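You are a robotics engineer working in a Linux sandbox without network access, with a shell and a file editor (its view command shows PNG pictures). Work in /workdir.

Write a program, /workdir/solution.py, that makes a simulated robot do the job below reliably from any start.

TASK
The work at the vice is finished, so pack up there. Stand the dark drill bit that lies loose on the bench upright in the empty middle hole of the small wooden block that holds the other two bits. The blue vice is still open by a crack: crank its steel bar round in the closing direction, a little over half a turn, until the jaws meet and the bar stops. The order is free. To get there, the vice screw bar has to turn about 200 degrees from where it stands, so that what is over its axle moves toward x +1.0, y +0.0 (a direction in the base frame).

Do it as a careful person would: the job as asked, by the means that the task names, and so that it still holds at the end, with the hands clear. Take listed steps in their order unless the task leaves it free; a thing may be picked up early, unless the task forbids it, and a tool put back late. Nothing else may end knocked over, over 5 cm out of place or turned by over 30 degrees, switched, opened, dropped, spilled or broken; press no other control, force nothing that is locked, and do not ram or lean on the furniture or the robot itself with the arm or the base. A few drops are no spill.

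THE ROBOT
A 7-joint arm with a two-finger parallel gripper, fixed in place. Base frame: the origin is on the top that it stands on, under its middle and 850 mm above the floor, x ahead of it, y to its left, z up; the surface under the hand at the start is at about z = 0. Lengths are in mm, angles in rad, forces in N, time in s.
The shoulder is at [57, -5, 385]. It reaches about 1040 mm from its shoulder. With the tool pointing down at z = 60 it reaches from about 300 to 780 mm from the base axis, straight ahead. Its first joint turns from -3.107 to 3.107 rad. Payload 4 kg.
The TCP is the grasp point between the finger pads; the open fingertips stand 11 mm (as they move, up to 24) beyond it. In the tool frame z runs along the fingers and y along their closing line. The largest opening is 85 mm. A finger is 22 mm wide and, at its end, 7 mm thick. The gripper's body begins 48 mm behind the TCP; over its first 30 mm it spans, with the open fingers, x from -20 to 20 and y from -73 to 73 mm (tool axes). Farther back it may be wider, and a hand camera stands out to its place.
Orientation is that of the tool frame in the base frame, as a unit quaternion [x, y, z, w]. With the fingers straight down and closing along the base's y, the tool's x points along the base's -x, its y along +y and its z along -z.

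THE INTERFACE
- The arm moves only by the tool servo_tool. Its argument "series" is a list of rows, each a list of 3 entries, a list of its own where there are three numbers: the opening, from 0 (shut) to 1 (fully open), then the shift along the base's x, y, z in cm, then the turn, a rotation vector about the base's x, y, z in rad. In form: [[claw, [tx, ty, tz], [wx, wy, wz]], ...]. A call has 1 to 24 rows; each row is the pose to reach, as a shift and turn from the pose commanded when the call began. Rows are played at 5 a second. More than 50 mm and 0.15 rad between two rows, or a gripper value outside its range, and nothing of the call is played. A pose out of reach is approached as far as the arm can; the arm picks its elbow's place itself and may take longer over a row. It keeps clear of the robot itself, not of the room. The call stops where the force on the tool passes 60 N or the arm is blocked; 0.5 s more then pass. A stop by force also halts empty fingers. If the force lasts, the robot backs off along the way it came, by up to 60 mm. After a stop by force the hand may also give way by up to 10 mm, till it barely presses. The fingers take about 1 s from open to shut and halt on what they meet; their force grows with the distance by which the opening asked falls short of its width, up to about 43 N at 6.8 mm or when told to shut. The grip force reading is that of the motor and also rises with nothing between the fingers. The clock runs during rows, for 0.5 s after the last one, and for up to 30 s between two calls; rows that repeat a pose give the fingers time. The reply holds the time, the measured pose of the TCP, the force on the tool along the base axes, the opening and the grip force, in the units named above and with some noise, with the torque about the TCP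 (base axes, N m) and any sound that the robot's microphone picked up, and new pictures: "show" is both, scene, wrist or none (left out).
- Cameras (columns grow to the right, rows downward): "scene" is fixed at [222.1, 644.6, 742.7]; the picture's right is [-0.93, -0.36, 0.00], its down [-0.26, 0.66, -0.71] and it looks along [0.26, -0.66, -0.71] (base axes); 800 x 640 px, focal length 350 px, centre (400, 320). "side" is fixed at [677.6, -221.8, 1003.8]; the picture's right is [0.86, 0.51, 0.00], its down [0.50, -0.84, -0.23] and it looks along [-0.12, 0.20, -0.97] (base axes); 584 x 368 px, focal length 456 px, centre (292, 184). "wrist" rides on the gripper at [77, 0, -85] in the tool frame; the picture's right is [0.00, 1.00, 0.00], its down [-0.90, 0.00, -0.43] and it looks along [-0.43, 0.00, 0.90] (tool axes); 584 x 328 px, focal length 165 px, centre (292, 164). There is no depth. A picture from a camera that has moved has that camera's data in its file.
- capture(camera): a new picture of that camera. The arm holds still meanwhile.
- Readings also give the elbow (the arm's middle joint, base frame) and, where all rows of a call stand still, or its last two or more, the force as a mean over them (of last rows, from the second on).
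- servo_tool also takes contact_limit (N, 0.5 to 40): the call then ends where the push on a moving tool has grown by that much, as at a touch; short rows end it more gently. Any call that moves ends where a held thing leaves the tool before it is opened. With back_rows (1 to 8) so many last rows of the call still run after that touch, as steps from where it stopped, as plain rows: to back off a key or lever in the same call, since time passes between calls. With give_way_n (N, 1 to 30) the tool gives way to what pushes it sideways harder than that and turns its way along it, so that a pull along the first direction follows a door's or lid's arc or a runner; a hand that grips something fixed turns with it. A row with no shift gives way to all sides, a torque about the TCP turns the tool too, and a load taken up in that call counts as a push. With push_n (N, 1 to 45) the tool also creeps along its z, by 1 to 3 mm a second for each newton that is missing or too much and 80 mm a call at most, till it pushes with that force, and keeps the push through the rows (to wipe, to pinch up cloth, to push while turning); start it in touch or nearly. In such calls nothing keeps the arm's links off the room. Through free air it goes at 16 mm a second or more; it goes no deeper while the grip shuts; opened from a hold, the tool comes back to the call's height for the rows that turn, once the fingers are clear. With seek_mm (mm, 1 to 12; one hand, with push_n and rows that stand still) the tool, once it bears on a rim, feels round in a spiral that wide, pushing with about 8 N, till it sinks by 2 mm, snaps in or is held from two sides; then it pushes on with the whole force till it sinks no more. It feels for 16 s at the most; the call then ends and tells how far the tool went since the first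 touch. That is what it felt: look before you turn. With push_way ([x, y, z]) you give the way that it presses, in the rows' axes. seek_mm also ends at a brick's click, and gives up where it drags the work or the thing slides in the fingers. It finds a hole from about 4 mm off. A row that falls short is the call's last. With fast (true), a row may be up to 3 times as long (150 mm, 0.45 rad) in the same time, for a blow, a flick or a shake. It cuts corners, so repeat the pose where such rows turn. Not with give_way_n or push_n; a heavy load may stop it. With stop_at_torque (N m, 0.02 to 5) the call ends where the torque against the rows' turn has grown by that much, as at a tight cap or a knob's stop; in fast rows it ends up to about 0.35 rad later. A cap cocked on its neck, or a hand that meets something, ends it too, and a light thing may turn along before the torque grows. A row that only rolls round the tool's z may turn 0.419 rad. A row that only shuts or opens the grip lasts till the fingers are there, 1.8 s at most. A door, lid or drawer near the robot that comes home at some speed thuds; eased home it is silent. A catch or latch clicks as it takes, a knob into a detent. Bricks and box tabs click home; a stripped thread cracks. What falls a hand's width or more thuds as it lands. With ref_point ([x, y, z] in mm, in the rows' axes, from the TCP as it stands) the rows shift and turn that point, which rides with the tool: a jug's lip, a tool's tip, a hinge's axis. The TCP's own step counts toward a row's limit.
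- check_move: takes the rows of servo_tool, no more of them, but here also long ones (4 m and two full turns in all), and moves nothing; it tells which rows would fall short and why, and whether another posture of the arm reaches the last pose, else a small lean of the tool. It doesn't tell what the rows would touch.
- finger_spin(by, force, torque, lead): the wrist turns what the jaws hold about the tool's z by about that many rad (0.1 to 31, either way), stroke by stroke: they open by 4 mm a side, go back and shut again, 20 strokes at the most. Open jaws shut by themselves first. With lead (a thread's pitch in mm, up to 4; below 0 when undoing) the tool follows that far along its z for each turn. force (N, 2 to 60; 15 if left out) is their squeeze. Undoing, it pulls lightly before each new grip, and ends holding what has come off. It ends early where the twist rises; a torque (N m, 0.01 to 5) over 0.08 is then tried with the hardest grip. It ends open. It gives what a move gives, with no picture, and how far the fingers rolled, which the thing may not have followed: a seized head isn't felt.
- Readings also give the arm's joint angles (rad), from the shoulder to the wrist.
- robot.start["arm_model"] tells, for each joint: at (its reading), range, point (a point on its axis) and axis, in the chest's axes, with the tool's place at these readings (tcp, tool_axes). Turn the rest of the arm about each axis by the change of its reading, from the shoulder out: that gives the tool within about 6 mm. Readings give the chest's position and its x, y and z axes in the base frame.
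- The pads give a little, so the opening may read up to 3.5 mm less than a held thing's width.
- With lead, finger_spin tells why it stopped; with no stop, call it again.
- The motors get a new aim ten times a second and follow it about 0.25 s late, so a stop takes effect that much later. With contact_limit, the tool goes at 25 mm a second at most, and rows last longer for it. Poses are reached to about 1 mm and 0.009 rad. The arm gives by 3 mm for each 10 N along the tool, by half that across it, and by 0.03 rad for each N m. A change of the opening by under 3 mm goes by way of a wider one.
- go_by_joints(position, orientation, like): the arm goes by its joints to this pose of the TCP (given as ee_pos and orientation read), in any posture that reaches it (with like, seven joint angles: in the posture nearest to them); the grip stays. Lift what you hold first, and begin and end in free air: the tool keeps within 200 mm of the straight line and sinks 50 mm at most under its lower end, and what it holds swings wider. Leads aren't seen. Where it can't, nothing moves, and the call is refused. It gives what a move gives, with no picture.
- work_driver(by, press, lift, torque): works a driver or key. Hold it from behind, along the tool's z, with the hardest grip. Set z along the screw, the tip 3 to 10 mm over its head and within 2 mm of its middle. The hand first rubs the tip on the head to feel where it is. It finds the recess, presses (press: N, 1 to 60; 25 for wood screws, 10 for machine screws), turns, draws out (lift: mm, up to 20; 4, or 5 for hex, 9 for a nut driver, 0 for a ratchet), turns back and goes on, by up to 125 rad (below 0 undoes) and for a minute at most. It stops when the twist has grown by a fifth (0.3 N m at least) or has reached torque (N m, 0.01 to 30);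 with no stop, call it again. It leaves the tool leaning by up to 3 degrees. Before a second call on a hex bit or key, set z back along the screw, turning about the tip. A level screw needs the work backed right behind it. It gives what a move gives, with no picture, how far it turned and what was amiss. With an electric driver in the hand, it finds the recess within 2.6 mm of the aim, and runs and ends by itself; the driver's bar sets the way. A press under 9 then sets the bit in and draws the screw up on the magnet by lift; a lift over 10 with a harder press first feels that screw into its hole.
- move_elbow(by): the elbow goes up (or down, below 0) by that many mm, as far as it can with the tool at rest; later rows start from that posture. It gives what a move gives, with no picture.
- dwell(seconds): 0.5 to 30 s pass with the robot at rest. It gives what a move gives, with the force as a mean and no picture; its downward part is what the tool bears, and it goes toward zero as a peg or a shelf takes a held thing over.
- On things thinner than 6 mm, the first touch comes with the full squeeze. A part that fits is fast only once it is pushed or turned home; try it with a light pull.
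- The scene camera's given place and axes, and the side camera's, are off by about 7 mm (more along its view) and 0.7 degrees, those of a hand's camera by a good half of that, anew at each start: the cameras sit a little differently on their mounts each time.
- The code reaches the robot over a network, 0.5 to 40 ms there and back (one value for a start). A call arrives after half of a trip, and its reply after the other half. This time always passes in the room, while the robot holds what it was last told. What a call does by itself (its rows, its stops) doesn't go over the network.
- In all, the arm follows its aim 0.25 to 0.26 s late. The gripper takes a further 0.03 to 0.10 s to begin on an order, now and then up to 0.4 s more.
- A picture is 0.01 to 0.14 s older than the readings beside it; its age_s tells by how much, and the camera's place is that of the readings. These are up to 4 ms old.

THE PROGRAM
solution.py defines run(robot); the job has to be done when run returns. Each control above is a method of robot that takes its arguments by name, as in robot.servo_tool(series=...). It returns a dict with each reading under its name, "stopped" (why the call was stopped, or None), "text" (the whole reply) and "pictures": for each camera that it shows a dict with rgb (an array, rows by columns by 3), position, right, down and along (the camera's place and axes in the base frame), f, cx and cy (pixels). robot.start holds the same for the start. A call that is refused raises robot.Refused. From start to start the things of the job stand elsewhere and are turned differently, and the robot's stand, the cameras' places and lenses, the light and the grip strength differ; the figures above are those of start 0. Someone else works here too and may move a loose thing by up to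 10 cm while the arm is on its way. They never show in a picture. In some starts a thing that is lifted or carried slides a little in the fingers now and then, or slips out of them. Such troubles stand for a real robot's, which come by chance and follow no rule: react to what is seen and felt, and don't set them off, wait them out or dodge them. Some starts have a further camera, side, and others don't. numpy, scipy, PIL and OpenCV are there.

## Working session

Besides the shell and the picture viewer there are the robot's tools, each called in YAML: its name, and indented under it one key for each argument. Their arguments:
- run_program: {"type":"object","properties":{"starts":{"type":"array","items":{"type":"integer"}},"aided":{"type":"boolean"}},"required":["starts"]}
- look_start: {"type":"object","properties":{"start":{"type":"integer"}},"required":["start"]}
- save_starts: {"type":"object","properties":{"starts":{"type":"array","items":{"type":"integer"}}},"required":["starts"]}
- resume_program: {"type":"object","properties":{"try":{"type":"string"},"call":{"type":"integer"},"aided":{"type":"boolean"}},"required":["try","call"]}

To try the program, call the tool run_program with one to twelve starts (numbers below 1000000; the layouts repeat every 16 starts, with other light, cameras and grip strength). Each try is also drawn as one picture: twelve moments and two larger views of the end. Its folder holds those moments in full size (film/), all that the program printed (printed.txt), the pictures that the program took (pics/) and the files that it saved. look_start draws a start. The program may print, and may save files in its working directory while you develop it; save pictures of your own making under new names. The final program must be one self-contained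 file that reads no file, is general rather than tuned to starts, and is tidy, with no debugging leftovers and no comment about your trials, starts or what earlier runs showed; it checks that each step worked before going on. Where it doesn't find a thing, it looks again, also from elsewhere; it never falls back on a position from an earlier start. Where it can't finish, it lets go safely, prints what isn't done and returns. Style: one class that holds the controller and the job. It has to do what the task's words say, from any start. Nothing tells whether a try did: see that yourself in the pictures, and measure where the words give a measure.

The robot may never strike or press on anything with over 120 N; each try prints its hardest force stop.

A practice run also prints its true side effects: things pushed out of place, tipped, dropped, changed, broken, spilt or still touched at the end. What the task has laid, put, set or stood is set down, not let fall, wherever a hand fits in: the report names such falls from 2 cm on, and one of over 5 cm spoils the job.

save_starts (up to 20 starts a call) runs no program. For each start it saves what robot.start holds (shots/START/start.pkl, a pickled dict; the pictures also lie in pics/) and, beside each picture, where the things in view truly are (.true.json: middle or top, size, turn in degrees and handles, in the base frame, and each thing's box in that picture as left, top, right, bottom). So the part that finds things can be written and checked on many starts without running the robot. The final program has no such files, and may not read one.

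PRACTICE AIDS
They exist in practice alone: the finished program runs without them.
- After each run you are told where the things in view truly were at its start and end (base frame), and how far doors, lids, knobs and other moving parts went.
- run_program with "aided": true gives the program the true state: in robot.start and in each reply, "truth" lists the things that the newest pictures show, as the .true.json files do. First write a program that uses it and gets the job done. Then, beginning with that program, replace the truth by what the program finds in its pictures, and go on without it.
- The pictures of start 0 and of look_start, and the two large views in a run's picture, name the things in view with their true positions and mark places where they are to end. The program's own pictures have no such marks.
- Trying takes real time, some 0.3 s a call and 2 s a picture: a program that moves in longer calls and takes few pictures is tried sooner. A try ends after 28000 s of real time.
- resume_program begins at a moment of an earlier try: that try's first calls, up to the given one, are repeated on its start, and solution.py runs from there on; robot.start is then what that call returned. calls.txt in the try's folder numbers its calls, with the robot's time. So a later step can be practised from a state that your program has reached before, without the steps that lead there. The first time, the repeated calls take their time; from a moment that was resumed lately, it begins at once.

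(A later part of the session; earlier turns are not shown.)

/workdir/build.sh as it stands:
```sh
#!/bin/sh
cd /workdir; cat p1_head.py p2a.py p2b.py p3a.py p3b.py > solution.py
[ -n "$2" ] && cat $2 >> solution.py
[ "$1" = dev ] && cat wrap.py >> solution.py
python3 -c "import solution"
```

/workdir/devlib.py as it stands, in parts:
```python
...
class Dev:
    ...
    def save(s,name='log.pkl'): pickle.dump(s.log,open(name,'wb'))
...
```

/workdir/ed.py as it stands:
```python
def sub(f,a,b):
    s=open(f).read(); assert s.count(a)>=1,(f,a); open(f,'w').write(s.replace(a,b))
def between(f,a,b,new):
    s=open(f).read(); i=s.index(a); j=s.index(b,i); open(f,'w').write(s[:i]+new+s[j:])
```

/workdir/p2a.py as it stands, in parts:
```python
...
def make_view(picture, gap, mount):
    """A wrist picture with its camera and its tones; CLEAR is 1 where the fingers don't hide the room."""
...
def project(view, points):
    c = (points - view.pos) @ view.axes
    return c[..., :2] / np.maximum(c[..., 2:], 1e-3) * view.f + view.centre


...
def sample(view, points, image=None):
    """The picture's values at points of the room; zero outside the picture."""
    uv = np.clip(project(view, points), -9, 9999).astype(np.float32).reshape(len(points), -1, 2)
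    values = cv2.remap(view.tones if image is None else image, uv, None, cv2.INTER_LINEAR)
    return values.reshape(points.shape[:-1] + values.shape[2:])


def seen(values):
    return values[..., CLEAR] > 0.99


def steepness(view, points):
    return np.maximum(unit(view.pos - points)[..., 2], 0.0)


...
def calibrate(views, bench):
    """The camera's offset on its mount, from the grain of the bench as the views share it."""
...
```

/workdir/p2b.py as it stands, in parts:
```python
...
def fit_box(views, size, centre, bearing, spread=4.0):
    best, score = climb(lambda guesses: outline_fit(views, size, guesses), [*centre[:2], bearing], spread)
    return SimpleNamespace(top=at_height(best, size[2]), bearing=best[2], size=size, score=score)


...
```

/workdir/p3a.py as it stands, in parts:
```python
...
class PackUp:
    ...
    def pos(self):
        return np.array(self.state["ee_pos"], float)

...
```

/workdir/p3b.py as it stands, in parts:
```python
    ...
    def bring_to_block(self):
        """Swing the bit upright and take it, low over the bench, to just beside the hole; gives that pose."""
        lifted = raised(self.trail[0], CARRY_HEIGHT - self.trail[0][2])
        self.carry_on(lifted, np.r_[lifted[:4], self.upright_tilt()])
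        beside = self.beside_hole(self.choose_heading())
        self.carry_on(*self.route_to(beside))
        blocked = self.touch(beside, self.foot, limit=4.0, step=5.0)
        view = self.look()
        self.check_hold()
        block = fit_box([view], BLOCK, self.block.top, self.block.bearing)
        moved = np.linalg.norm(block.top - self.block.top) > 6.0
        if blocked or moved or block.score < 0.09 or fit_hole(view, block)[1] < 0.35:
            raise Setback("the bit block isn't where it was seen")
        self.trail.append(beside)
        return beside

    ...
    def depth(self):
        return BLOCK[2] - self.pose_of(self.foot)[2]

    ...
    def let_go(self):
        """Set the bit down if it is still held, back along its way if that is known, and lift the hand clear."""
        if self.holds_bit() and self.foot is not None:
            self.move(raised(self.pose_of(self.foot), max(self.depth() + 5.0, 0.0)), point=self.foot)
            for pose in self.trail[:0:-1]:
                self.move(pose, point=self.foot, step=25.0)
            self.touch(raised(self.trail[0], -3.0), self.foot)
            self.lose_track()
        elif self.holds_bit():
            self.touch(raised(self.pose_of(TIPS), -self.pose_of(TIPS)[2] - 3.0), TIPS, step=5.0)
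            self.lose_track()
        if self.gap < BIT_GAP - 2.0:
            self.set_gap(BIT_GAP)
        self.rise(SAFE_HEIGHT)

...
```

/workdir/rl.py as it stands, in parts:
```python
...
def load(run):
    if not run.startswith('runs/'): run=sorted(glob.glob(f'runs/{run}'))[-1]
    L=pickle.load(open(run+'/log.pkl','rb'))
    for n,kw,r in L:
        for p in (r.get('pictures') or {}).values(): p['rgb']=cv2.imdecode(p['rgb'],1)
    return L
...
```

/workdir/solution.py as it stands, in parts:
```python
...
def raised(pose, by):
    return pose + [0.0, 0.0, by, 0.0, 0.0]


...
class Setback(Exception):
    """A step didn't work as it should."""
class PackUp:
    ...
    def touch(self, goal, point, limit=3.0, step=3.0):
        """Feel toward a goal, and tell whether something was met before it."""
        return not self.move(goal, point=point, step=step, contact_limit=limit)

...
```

View /workdir/runs/024_start56/film.png

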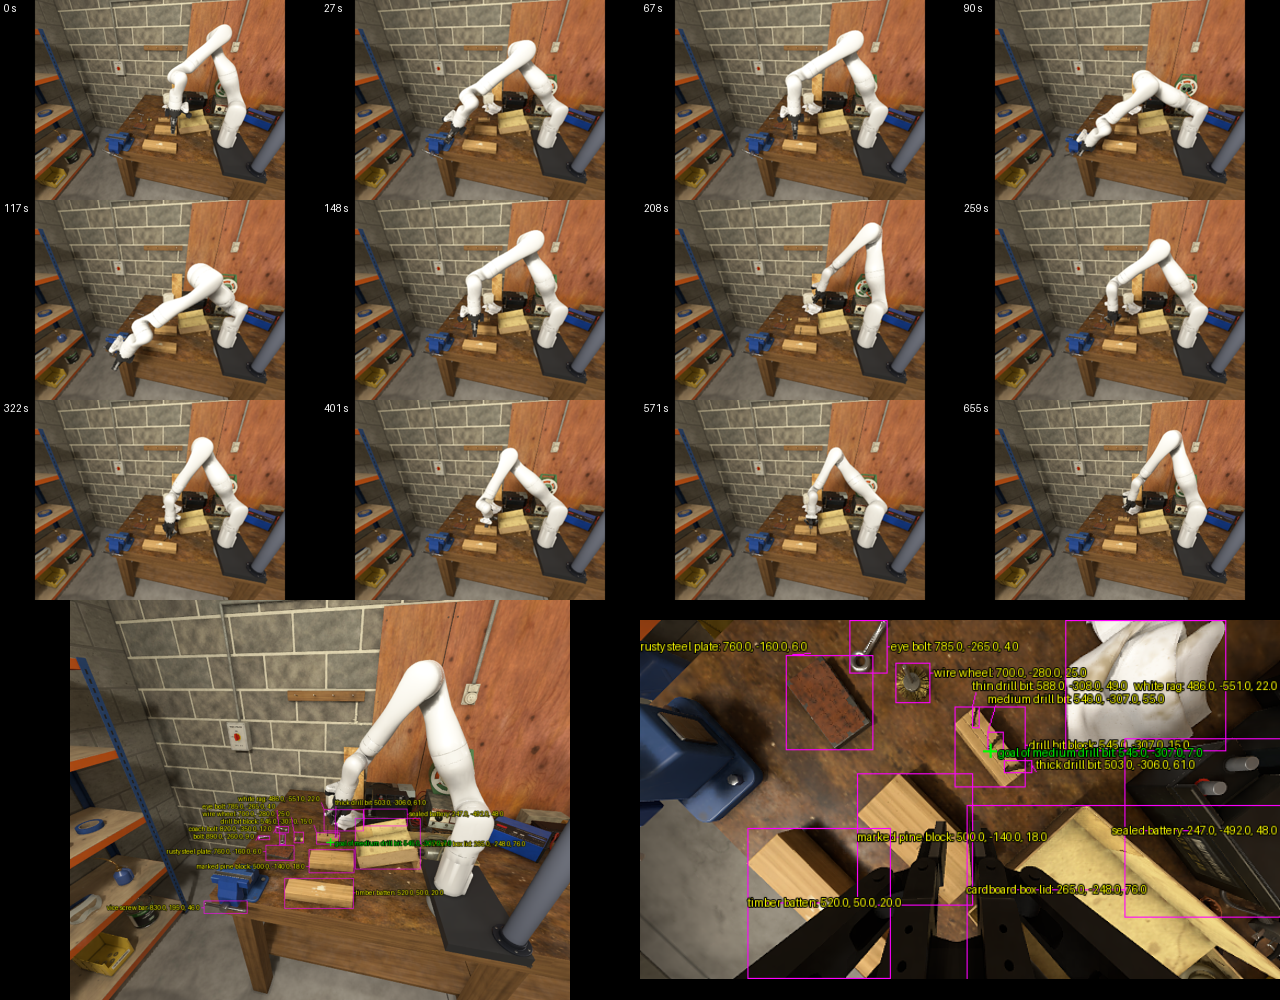

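```bash
cd /workdir && cat runs/024_start56/pics/005_wrist.json | head -c 600; echo; python3 - <<'E'
import json,glob,numpy as np,solution as S
from PIL import Image
R='runs/024_start56/pics/'
fs=sorted(glob.glob(R+'*_wrist.png'))[1:]
def pic(f):
    d=json.load(open(f[:-3]+'json')); d=d.get('camera',d); d['rgb']=np.array(Image.open(f).convert('RGB')); return d
vs=[S.make_view(pic(f),85,np.zeros(6)) for f in fs[:9]]
m=S.calibrate(vs,S.BENCH)
for f in fs[9:]:
    v=S.make_view(pic(f),16,m)
    c=np.array([543.,-298,30])
    if S.steepness(v,c)>0.72 and S.seen(S.sample(v,c[None,None]))[0,0]:
        b=max((S.fit_box([v],S.BLOCK,np.array(p),a) for p,a in (((541.,-292,30),10.),((545.,-307,30),-1.))),key=lambda b:b.score)
        print(f[-13:-10],v.pos.round(),b.top[:2].round(),round(b.bearing),round(b.score,2))
E
```

```text
{"position": [539.1, -480.2, 340.6], "right": [-1.0, 0.0054, -0.0069], "down": [0.0031, 0.9535, 0.3011], "along": [0.0082, 0.301, -0.9535], "f": 164.8, "cx": 292.0, "cy": 164.0, "age_s": 0.023}
145 [ 465. -312.  282.] [ 542. -292.] 10 0.29
149 [ 536. -221.  277.] [ 541. -293.] 10 0.26
191 [ 467. -299.  272.] [ 541. -293.] 10 0.29
197 [ 540. -218.  272.] [ 541. -293.] 10 0.25
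234 [ 462. -301.  281.] [ 542. -292.] 10 0.29
239 [ 537. -220.  282.] [ 541. -293.] 10 0.26
296 [ 473. -313.  270.] [ 541. -292.] 10 0.3
300 [ 532. -216.  285.] [ 541. -293.] 10 0.26
363 [ 464. -311.  272.] [ 542. -292.] 10 0.29
367 [ 534. -217.  282.] [ 541. -293.] 10 0.26
419 [ 476. -304.  285.] [ 545. -307.] 1 0.29
423 [ 529. -217.  274.] [ 545. -308.] 0 0.25
427 [ 468. -313.  274.] [ 545. -307.] 1 0.29
432 [ 535. -236.  280.] [ 545. -308.] 1 0.25
493 [ 450. -380.  307.] [ 546. -306.] 1 0.3
495 [ 459. -220.  309.] [ 545. -308.] 1 0.24
509 [ 601. -241.  299.] [ 545. -308.] 0 0.27
515 [ 603. -325.  247.] [ 545. -307.] 0 0.16
519 [ 543. -264.  211.] [ 545. -307.] 0 0.2
525 [ 619. -228.  196.] [ 543. -307.] 0 0.21
545 [ 480. -318.  285.] [ 545. -310.] -1 0.28
549 [ 538. -233.  272.] [ 545. -310.] -1 0.25
584 [ 599. -205.  153.] [ 544. -311.] -1 0.2
605 [ 468. -325.  278.] [ 546. -307.] 0 0.27
609 [ 536. -239.  271.] [ 546. -308.] 0 0.24
```

```bash
cd /workdir && python3 - <<'E'
import json,glob,numpy as np
from PIL import Image,ImageDraw
R='runs/024_start56/pics/'
fs=[f for f in sorted(glob.glob(R+'*_wrist.png')) if 367<=int(f[-13:-10])<=423]
for f in fs:
    d=json.load(open(f[:-3]+'json')); print(f[-13:-10],d['position'],np.round(d['along'],2))
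fs=fs[-6:]
M=Image.new('RGB',(584*2,328*3))
for i,f in enumerate(fs):
    im=Image.open(f).convert('RGB'); ImageDraw.Draw(im).text((4,4),f[-13:-10],fill='yellow'); M.paste(im,(i%2*584,i//2*328))
M.save('v/s56.png')
E
sed -n 345,395p runs/024_start56/calls.txt | tr '\n' ';'; ls runs/024_start56/film
```

```text
367 [534.1, -215.4, 284.1] [-0.07  0.06 -1.  ]
371 [452.2, -191.2, 287.8] [-0.11  0.42 -0.9 ]
375 [569.9, -150.0, 298.4] [-0.1   0.39 -0.92]
380 [406.2, -135.5, 243.8] [-0.03  0.4  -0.92]
384 [450.7, -77.9, 235.1] [-0.01  0.14 -0.99]
389 [501.6, -135.1, 243.8] [-0.03  0.43 -0.9 ]
404 [573.7, -175.4, 149.8] [-0.16 -0.9  -0.41]
419 [476.0, -302.8, 286.7] [-0.09  0.08 -0.99]
423 [529.3, -215.7, 275.9] [-0.06  0.05 -1.  ]
345 379.0 s servo_tool;346 379.7 s servo_tool;347 379.8 s check_move;348 379.8 s check_move;349 381.3 s servo_tool;350 382.1 s servo_tool;351 382.9 s check_move;352 382.9 s check_move;353 385.7 s servo_tool;354 388.0 s servo_tool;355 388.7 s servo_tool;356 390.1 s servo_tool;357 390.8 s servo_tool;358 394.7 s servo_tool;359 394.7 s check_move;360 397.6 s servo_tool;361 400.7 s servo_tool;362 402.9 s servo_tool;363 405.7 s servo_tool;364 406.4 s servo_tool;365 407.2 s servo_tool;366 409.1 s servo_tool;367 409.8 s servo_tool;368 412.7 s servo_tool;369 415.9 s servo_tool;370 419.0 s servo_tool;371 421.1 s servo_tool;372 422.4 s servo_tool;373 423.8 s servo_tool;374 424.7 s servo_tool;375 424.7 s check_move;376 424.8 s check_move;377 428.0 s servo_tool;378 428.8 s servo_tool;379 428.8 s check_move;380 428.8 s check_move;381 430.4 s servo_tool;382 431.1 s servo_tool;383 431.4 s check_move;384 431.4 s check_move;385 433.0 s servo_tool;386 433.7 s servo_tool;387 434.9 s servo_tool;388 437.3 s go_by_joints;389 437.3 s check_move;390 439.2 s servo_tool;391 440.0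 s servo_tool;392 440.3 s check_move;393 440.4 s check_move;394 442.5 s servo_tool;395 443.2 s servo_tool;00_0s.png
01_27s.png
02_67s.png
03_90s.png
04_117s.png
05_148s.png
06_208s.png
07_259s.png
08_322s.png
09_401s.png
10_571s.png
11_655s.png
```

View /workdir/v/s56.png

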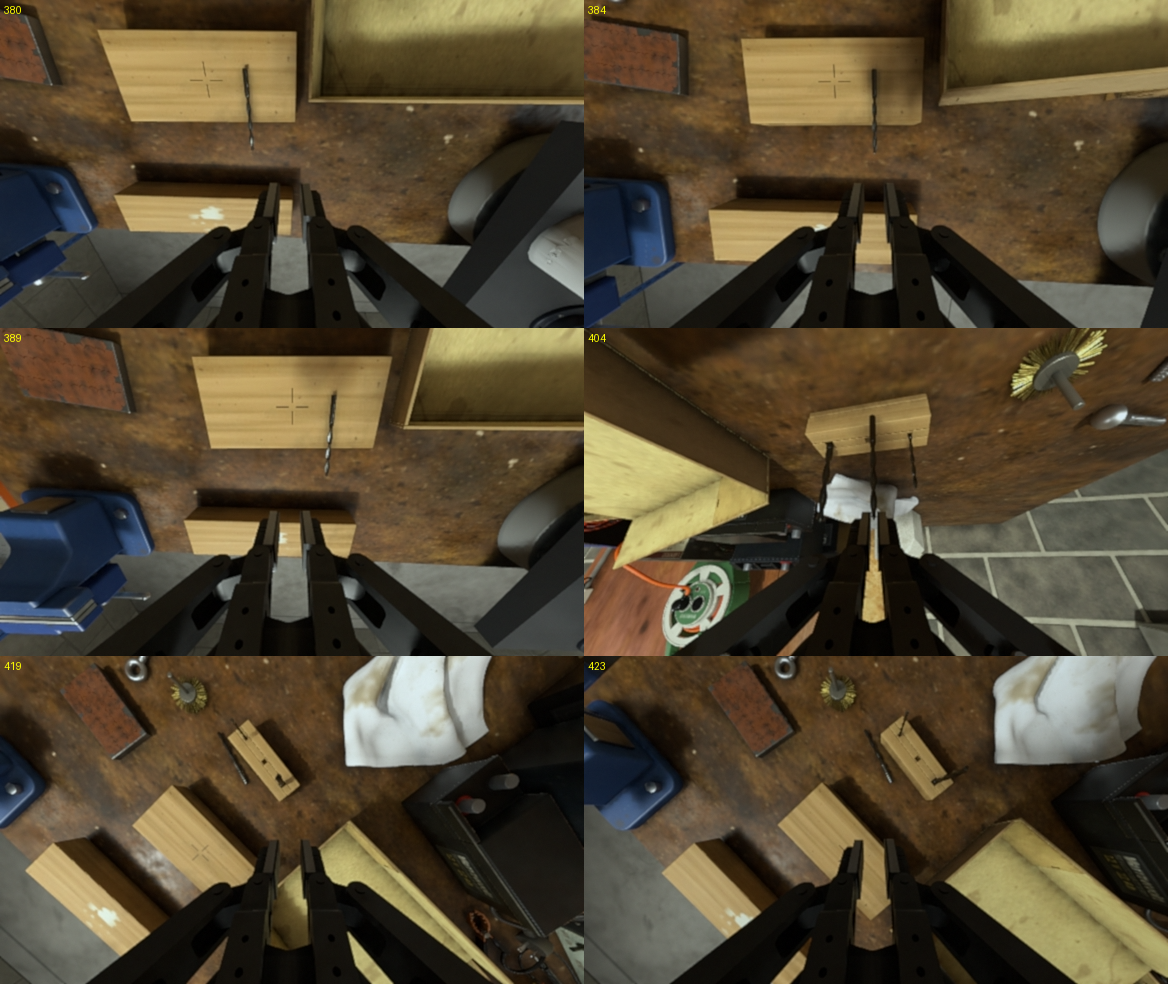

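```bash
cd /workdir && python3 - <<'E'
import json,glob,numpy as np,solution as S
from PIL import Image,ImageDraw
R='runs/024_start56/pics/'
fs=sorted(glob.glob(R+'*_wrist.png'))[1:]
def pic(f):
    d=json.load(open(f[:-3]+'json')); d['rgb']=np.array(Image.open(f).convert('RGB')); return d
vs=[S.make_view(pic(f),85,np.zeros(6)) for f in fs[:9]]
m=S.calibrate(vs,S.BENCH)
print([f[-13:-10] for f in fs[-8:]])
M=Image.new('RGB',(1200,720))
for i,n in enumerate(('404','584')):
    v=S.make_view(pic(R+n+'_wrist.png'),6,m)
    r,d,a=v.given_axes.T
    z=0.9*a-0.43*d; z/=np.linalg.norm(z); y=r; x=np.cross(y,z)
    tcp=v.given_pos-77*x+85*z; pads=tcp+11*z
    print(n,tcp.round(1),pads.round(1),z.round(2))
    im=Image.fromarray(pic(R+n+'_wrist.png')['rgb']).crop((217,40,367,220)).resize((600,720),Image.BICUBIC); D=ImageDraw.Draw(im)
    for L in (0,20,40,60,80,100):
        u=(S.project(v,pads-L*S.UP)+.5-[217,40])*4; D.line([u[0]+20,u[1],u[0]+40,u[1]],fill='cyan'); D.text((u[0]+44,u[1]-5),f'{L} z{pads[2]-L:.0f}',fill='cyan')
    M.paste(im,(600*i,0))
M.save('v/s56b.png')
E
```

```text
['557', '562', '566', '571', '584', '586', '605', '609']
404 [ 553.6 -287.3  134.9] [ 552.4 -294.3  126.5] [-0.11 -0.64 -0.76]
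584 [ 557.8 -308.9  137.1] [ 555.3 -315.4  128.6] [-0.22 -0.59 -0.78]
```

View /workdir/v/s56b.png

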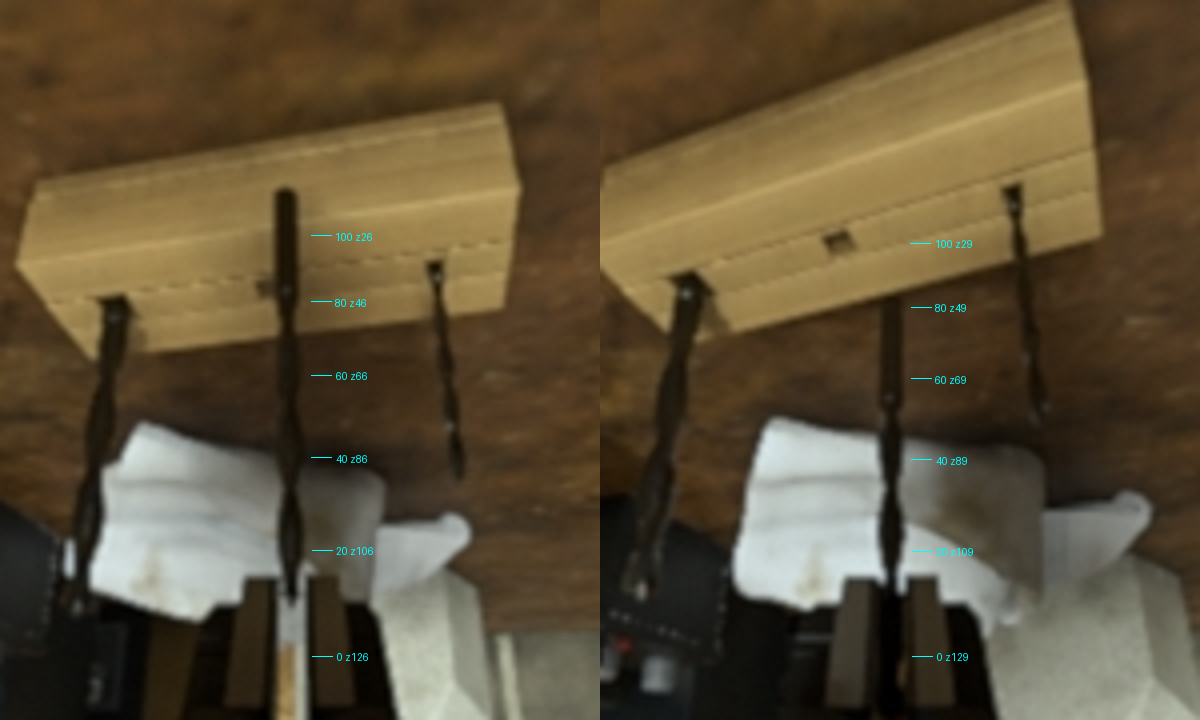

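```bash
cd /workdir && python3 - <<'E'
from ed import *
sub('p3b.py','''        blocked = self.touch(beside, self.foot, limit=4.0, step=5.0)
''','''        blocked = any(self.touch(goal, self.foot, limit=4.0, step=5.0) for goal in (raised(beside, 25.0), beside))
''')
sub('p3b.py','''raise Setback("the bit block isn't where it was seen")''','''raise Setback("the bit block or the held bit isn't where it should be")''')
sub('p3b.py','''max(self.depth() + 5.0, 0.0)), point=self.foot)''','''max(self.depth() + 5.0, 12.0)), point=self.foot)''')
E
./build.sh && cp solution.py keep_025.py; awk 'length>120' solution.py; diff keep_024.py solution.py
```

```text
1128c1128
<         blocked = self.touch(beside, self.foot, limit=4.0, step=5.0)
---
>         blocked = any(self.touch(goal, self.foot, limit=4.0, step=5.0) for goal in (raised(beside, 25.0), beside))
1134c1134
<             raise Setback("the bit block isn't where it was seen")
---
>             raise Setback("the bit block or the held bit isn't where it should be")
1215c1215
<             self.move(raised(self.pose_of(self.foot), max(self.depth() + 5.0, 0.0)), point=self.foot)
---
>             self.move(raised(self.pose_of(self.foot), max(self.depth() + 5.0, 12.0)), point=self.foot)
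```

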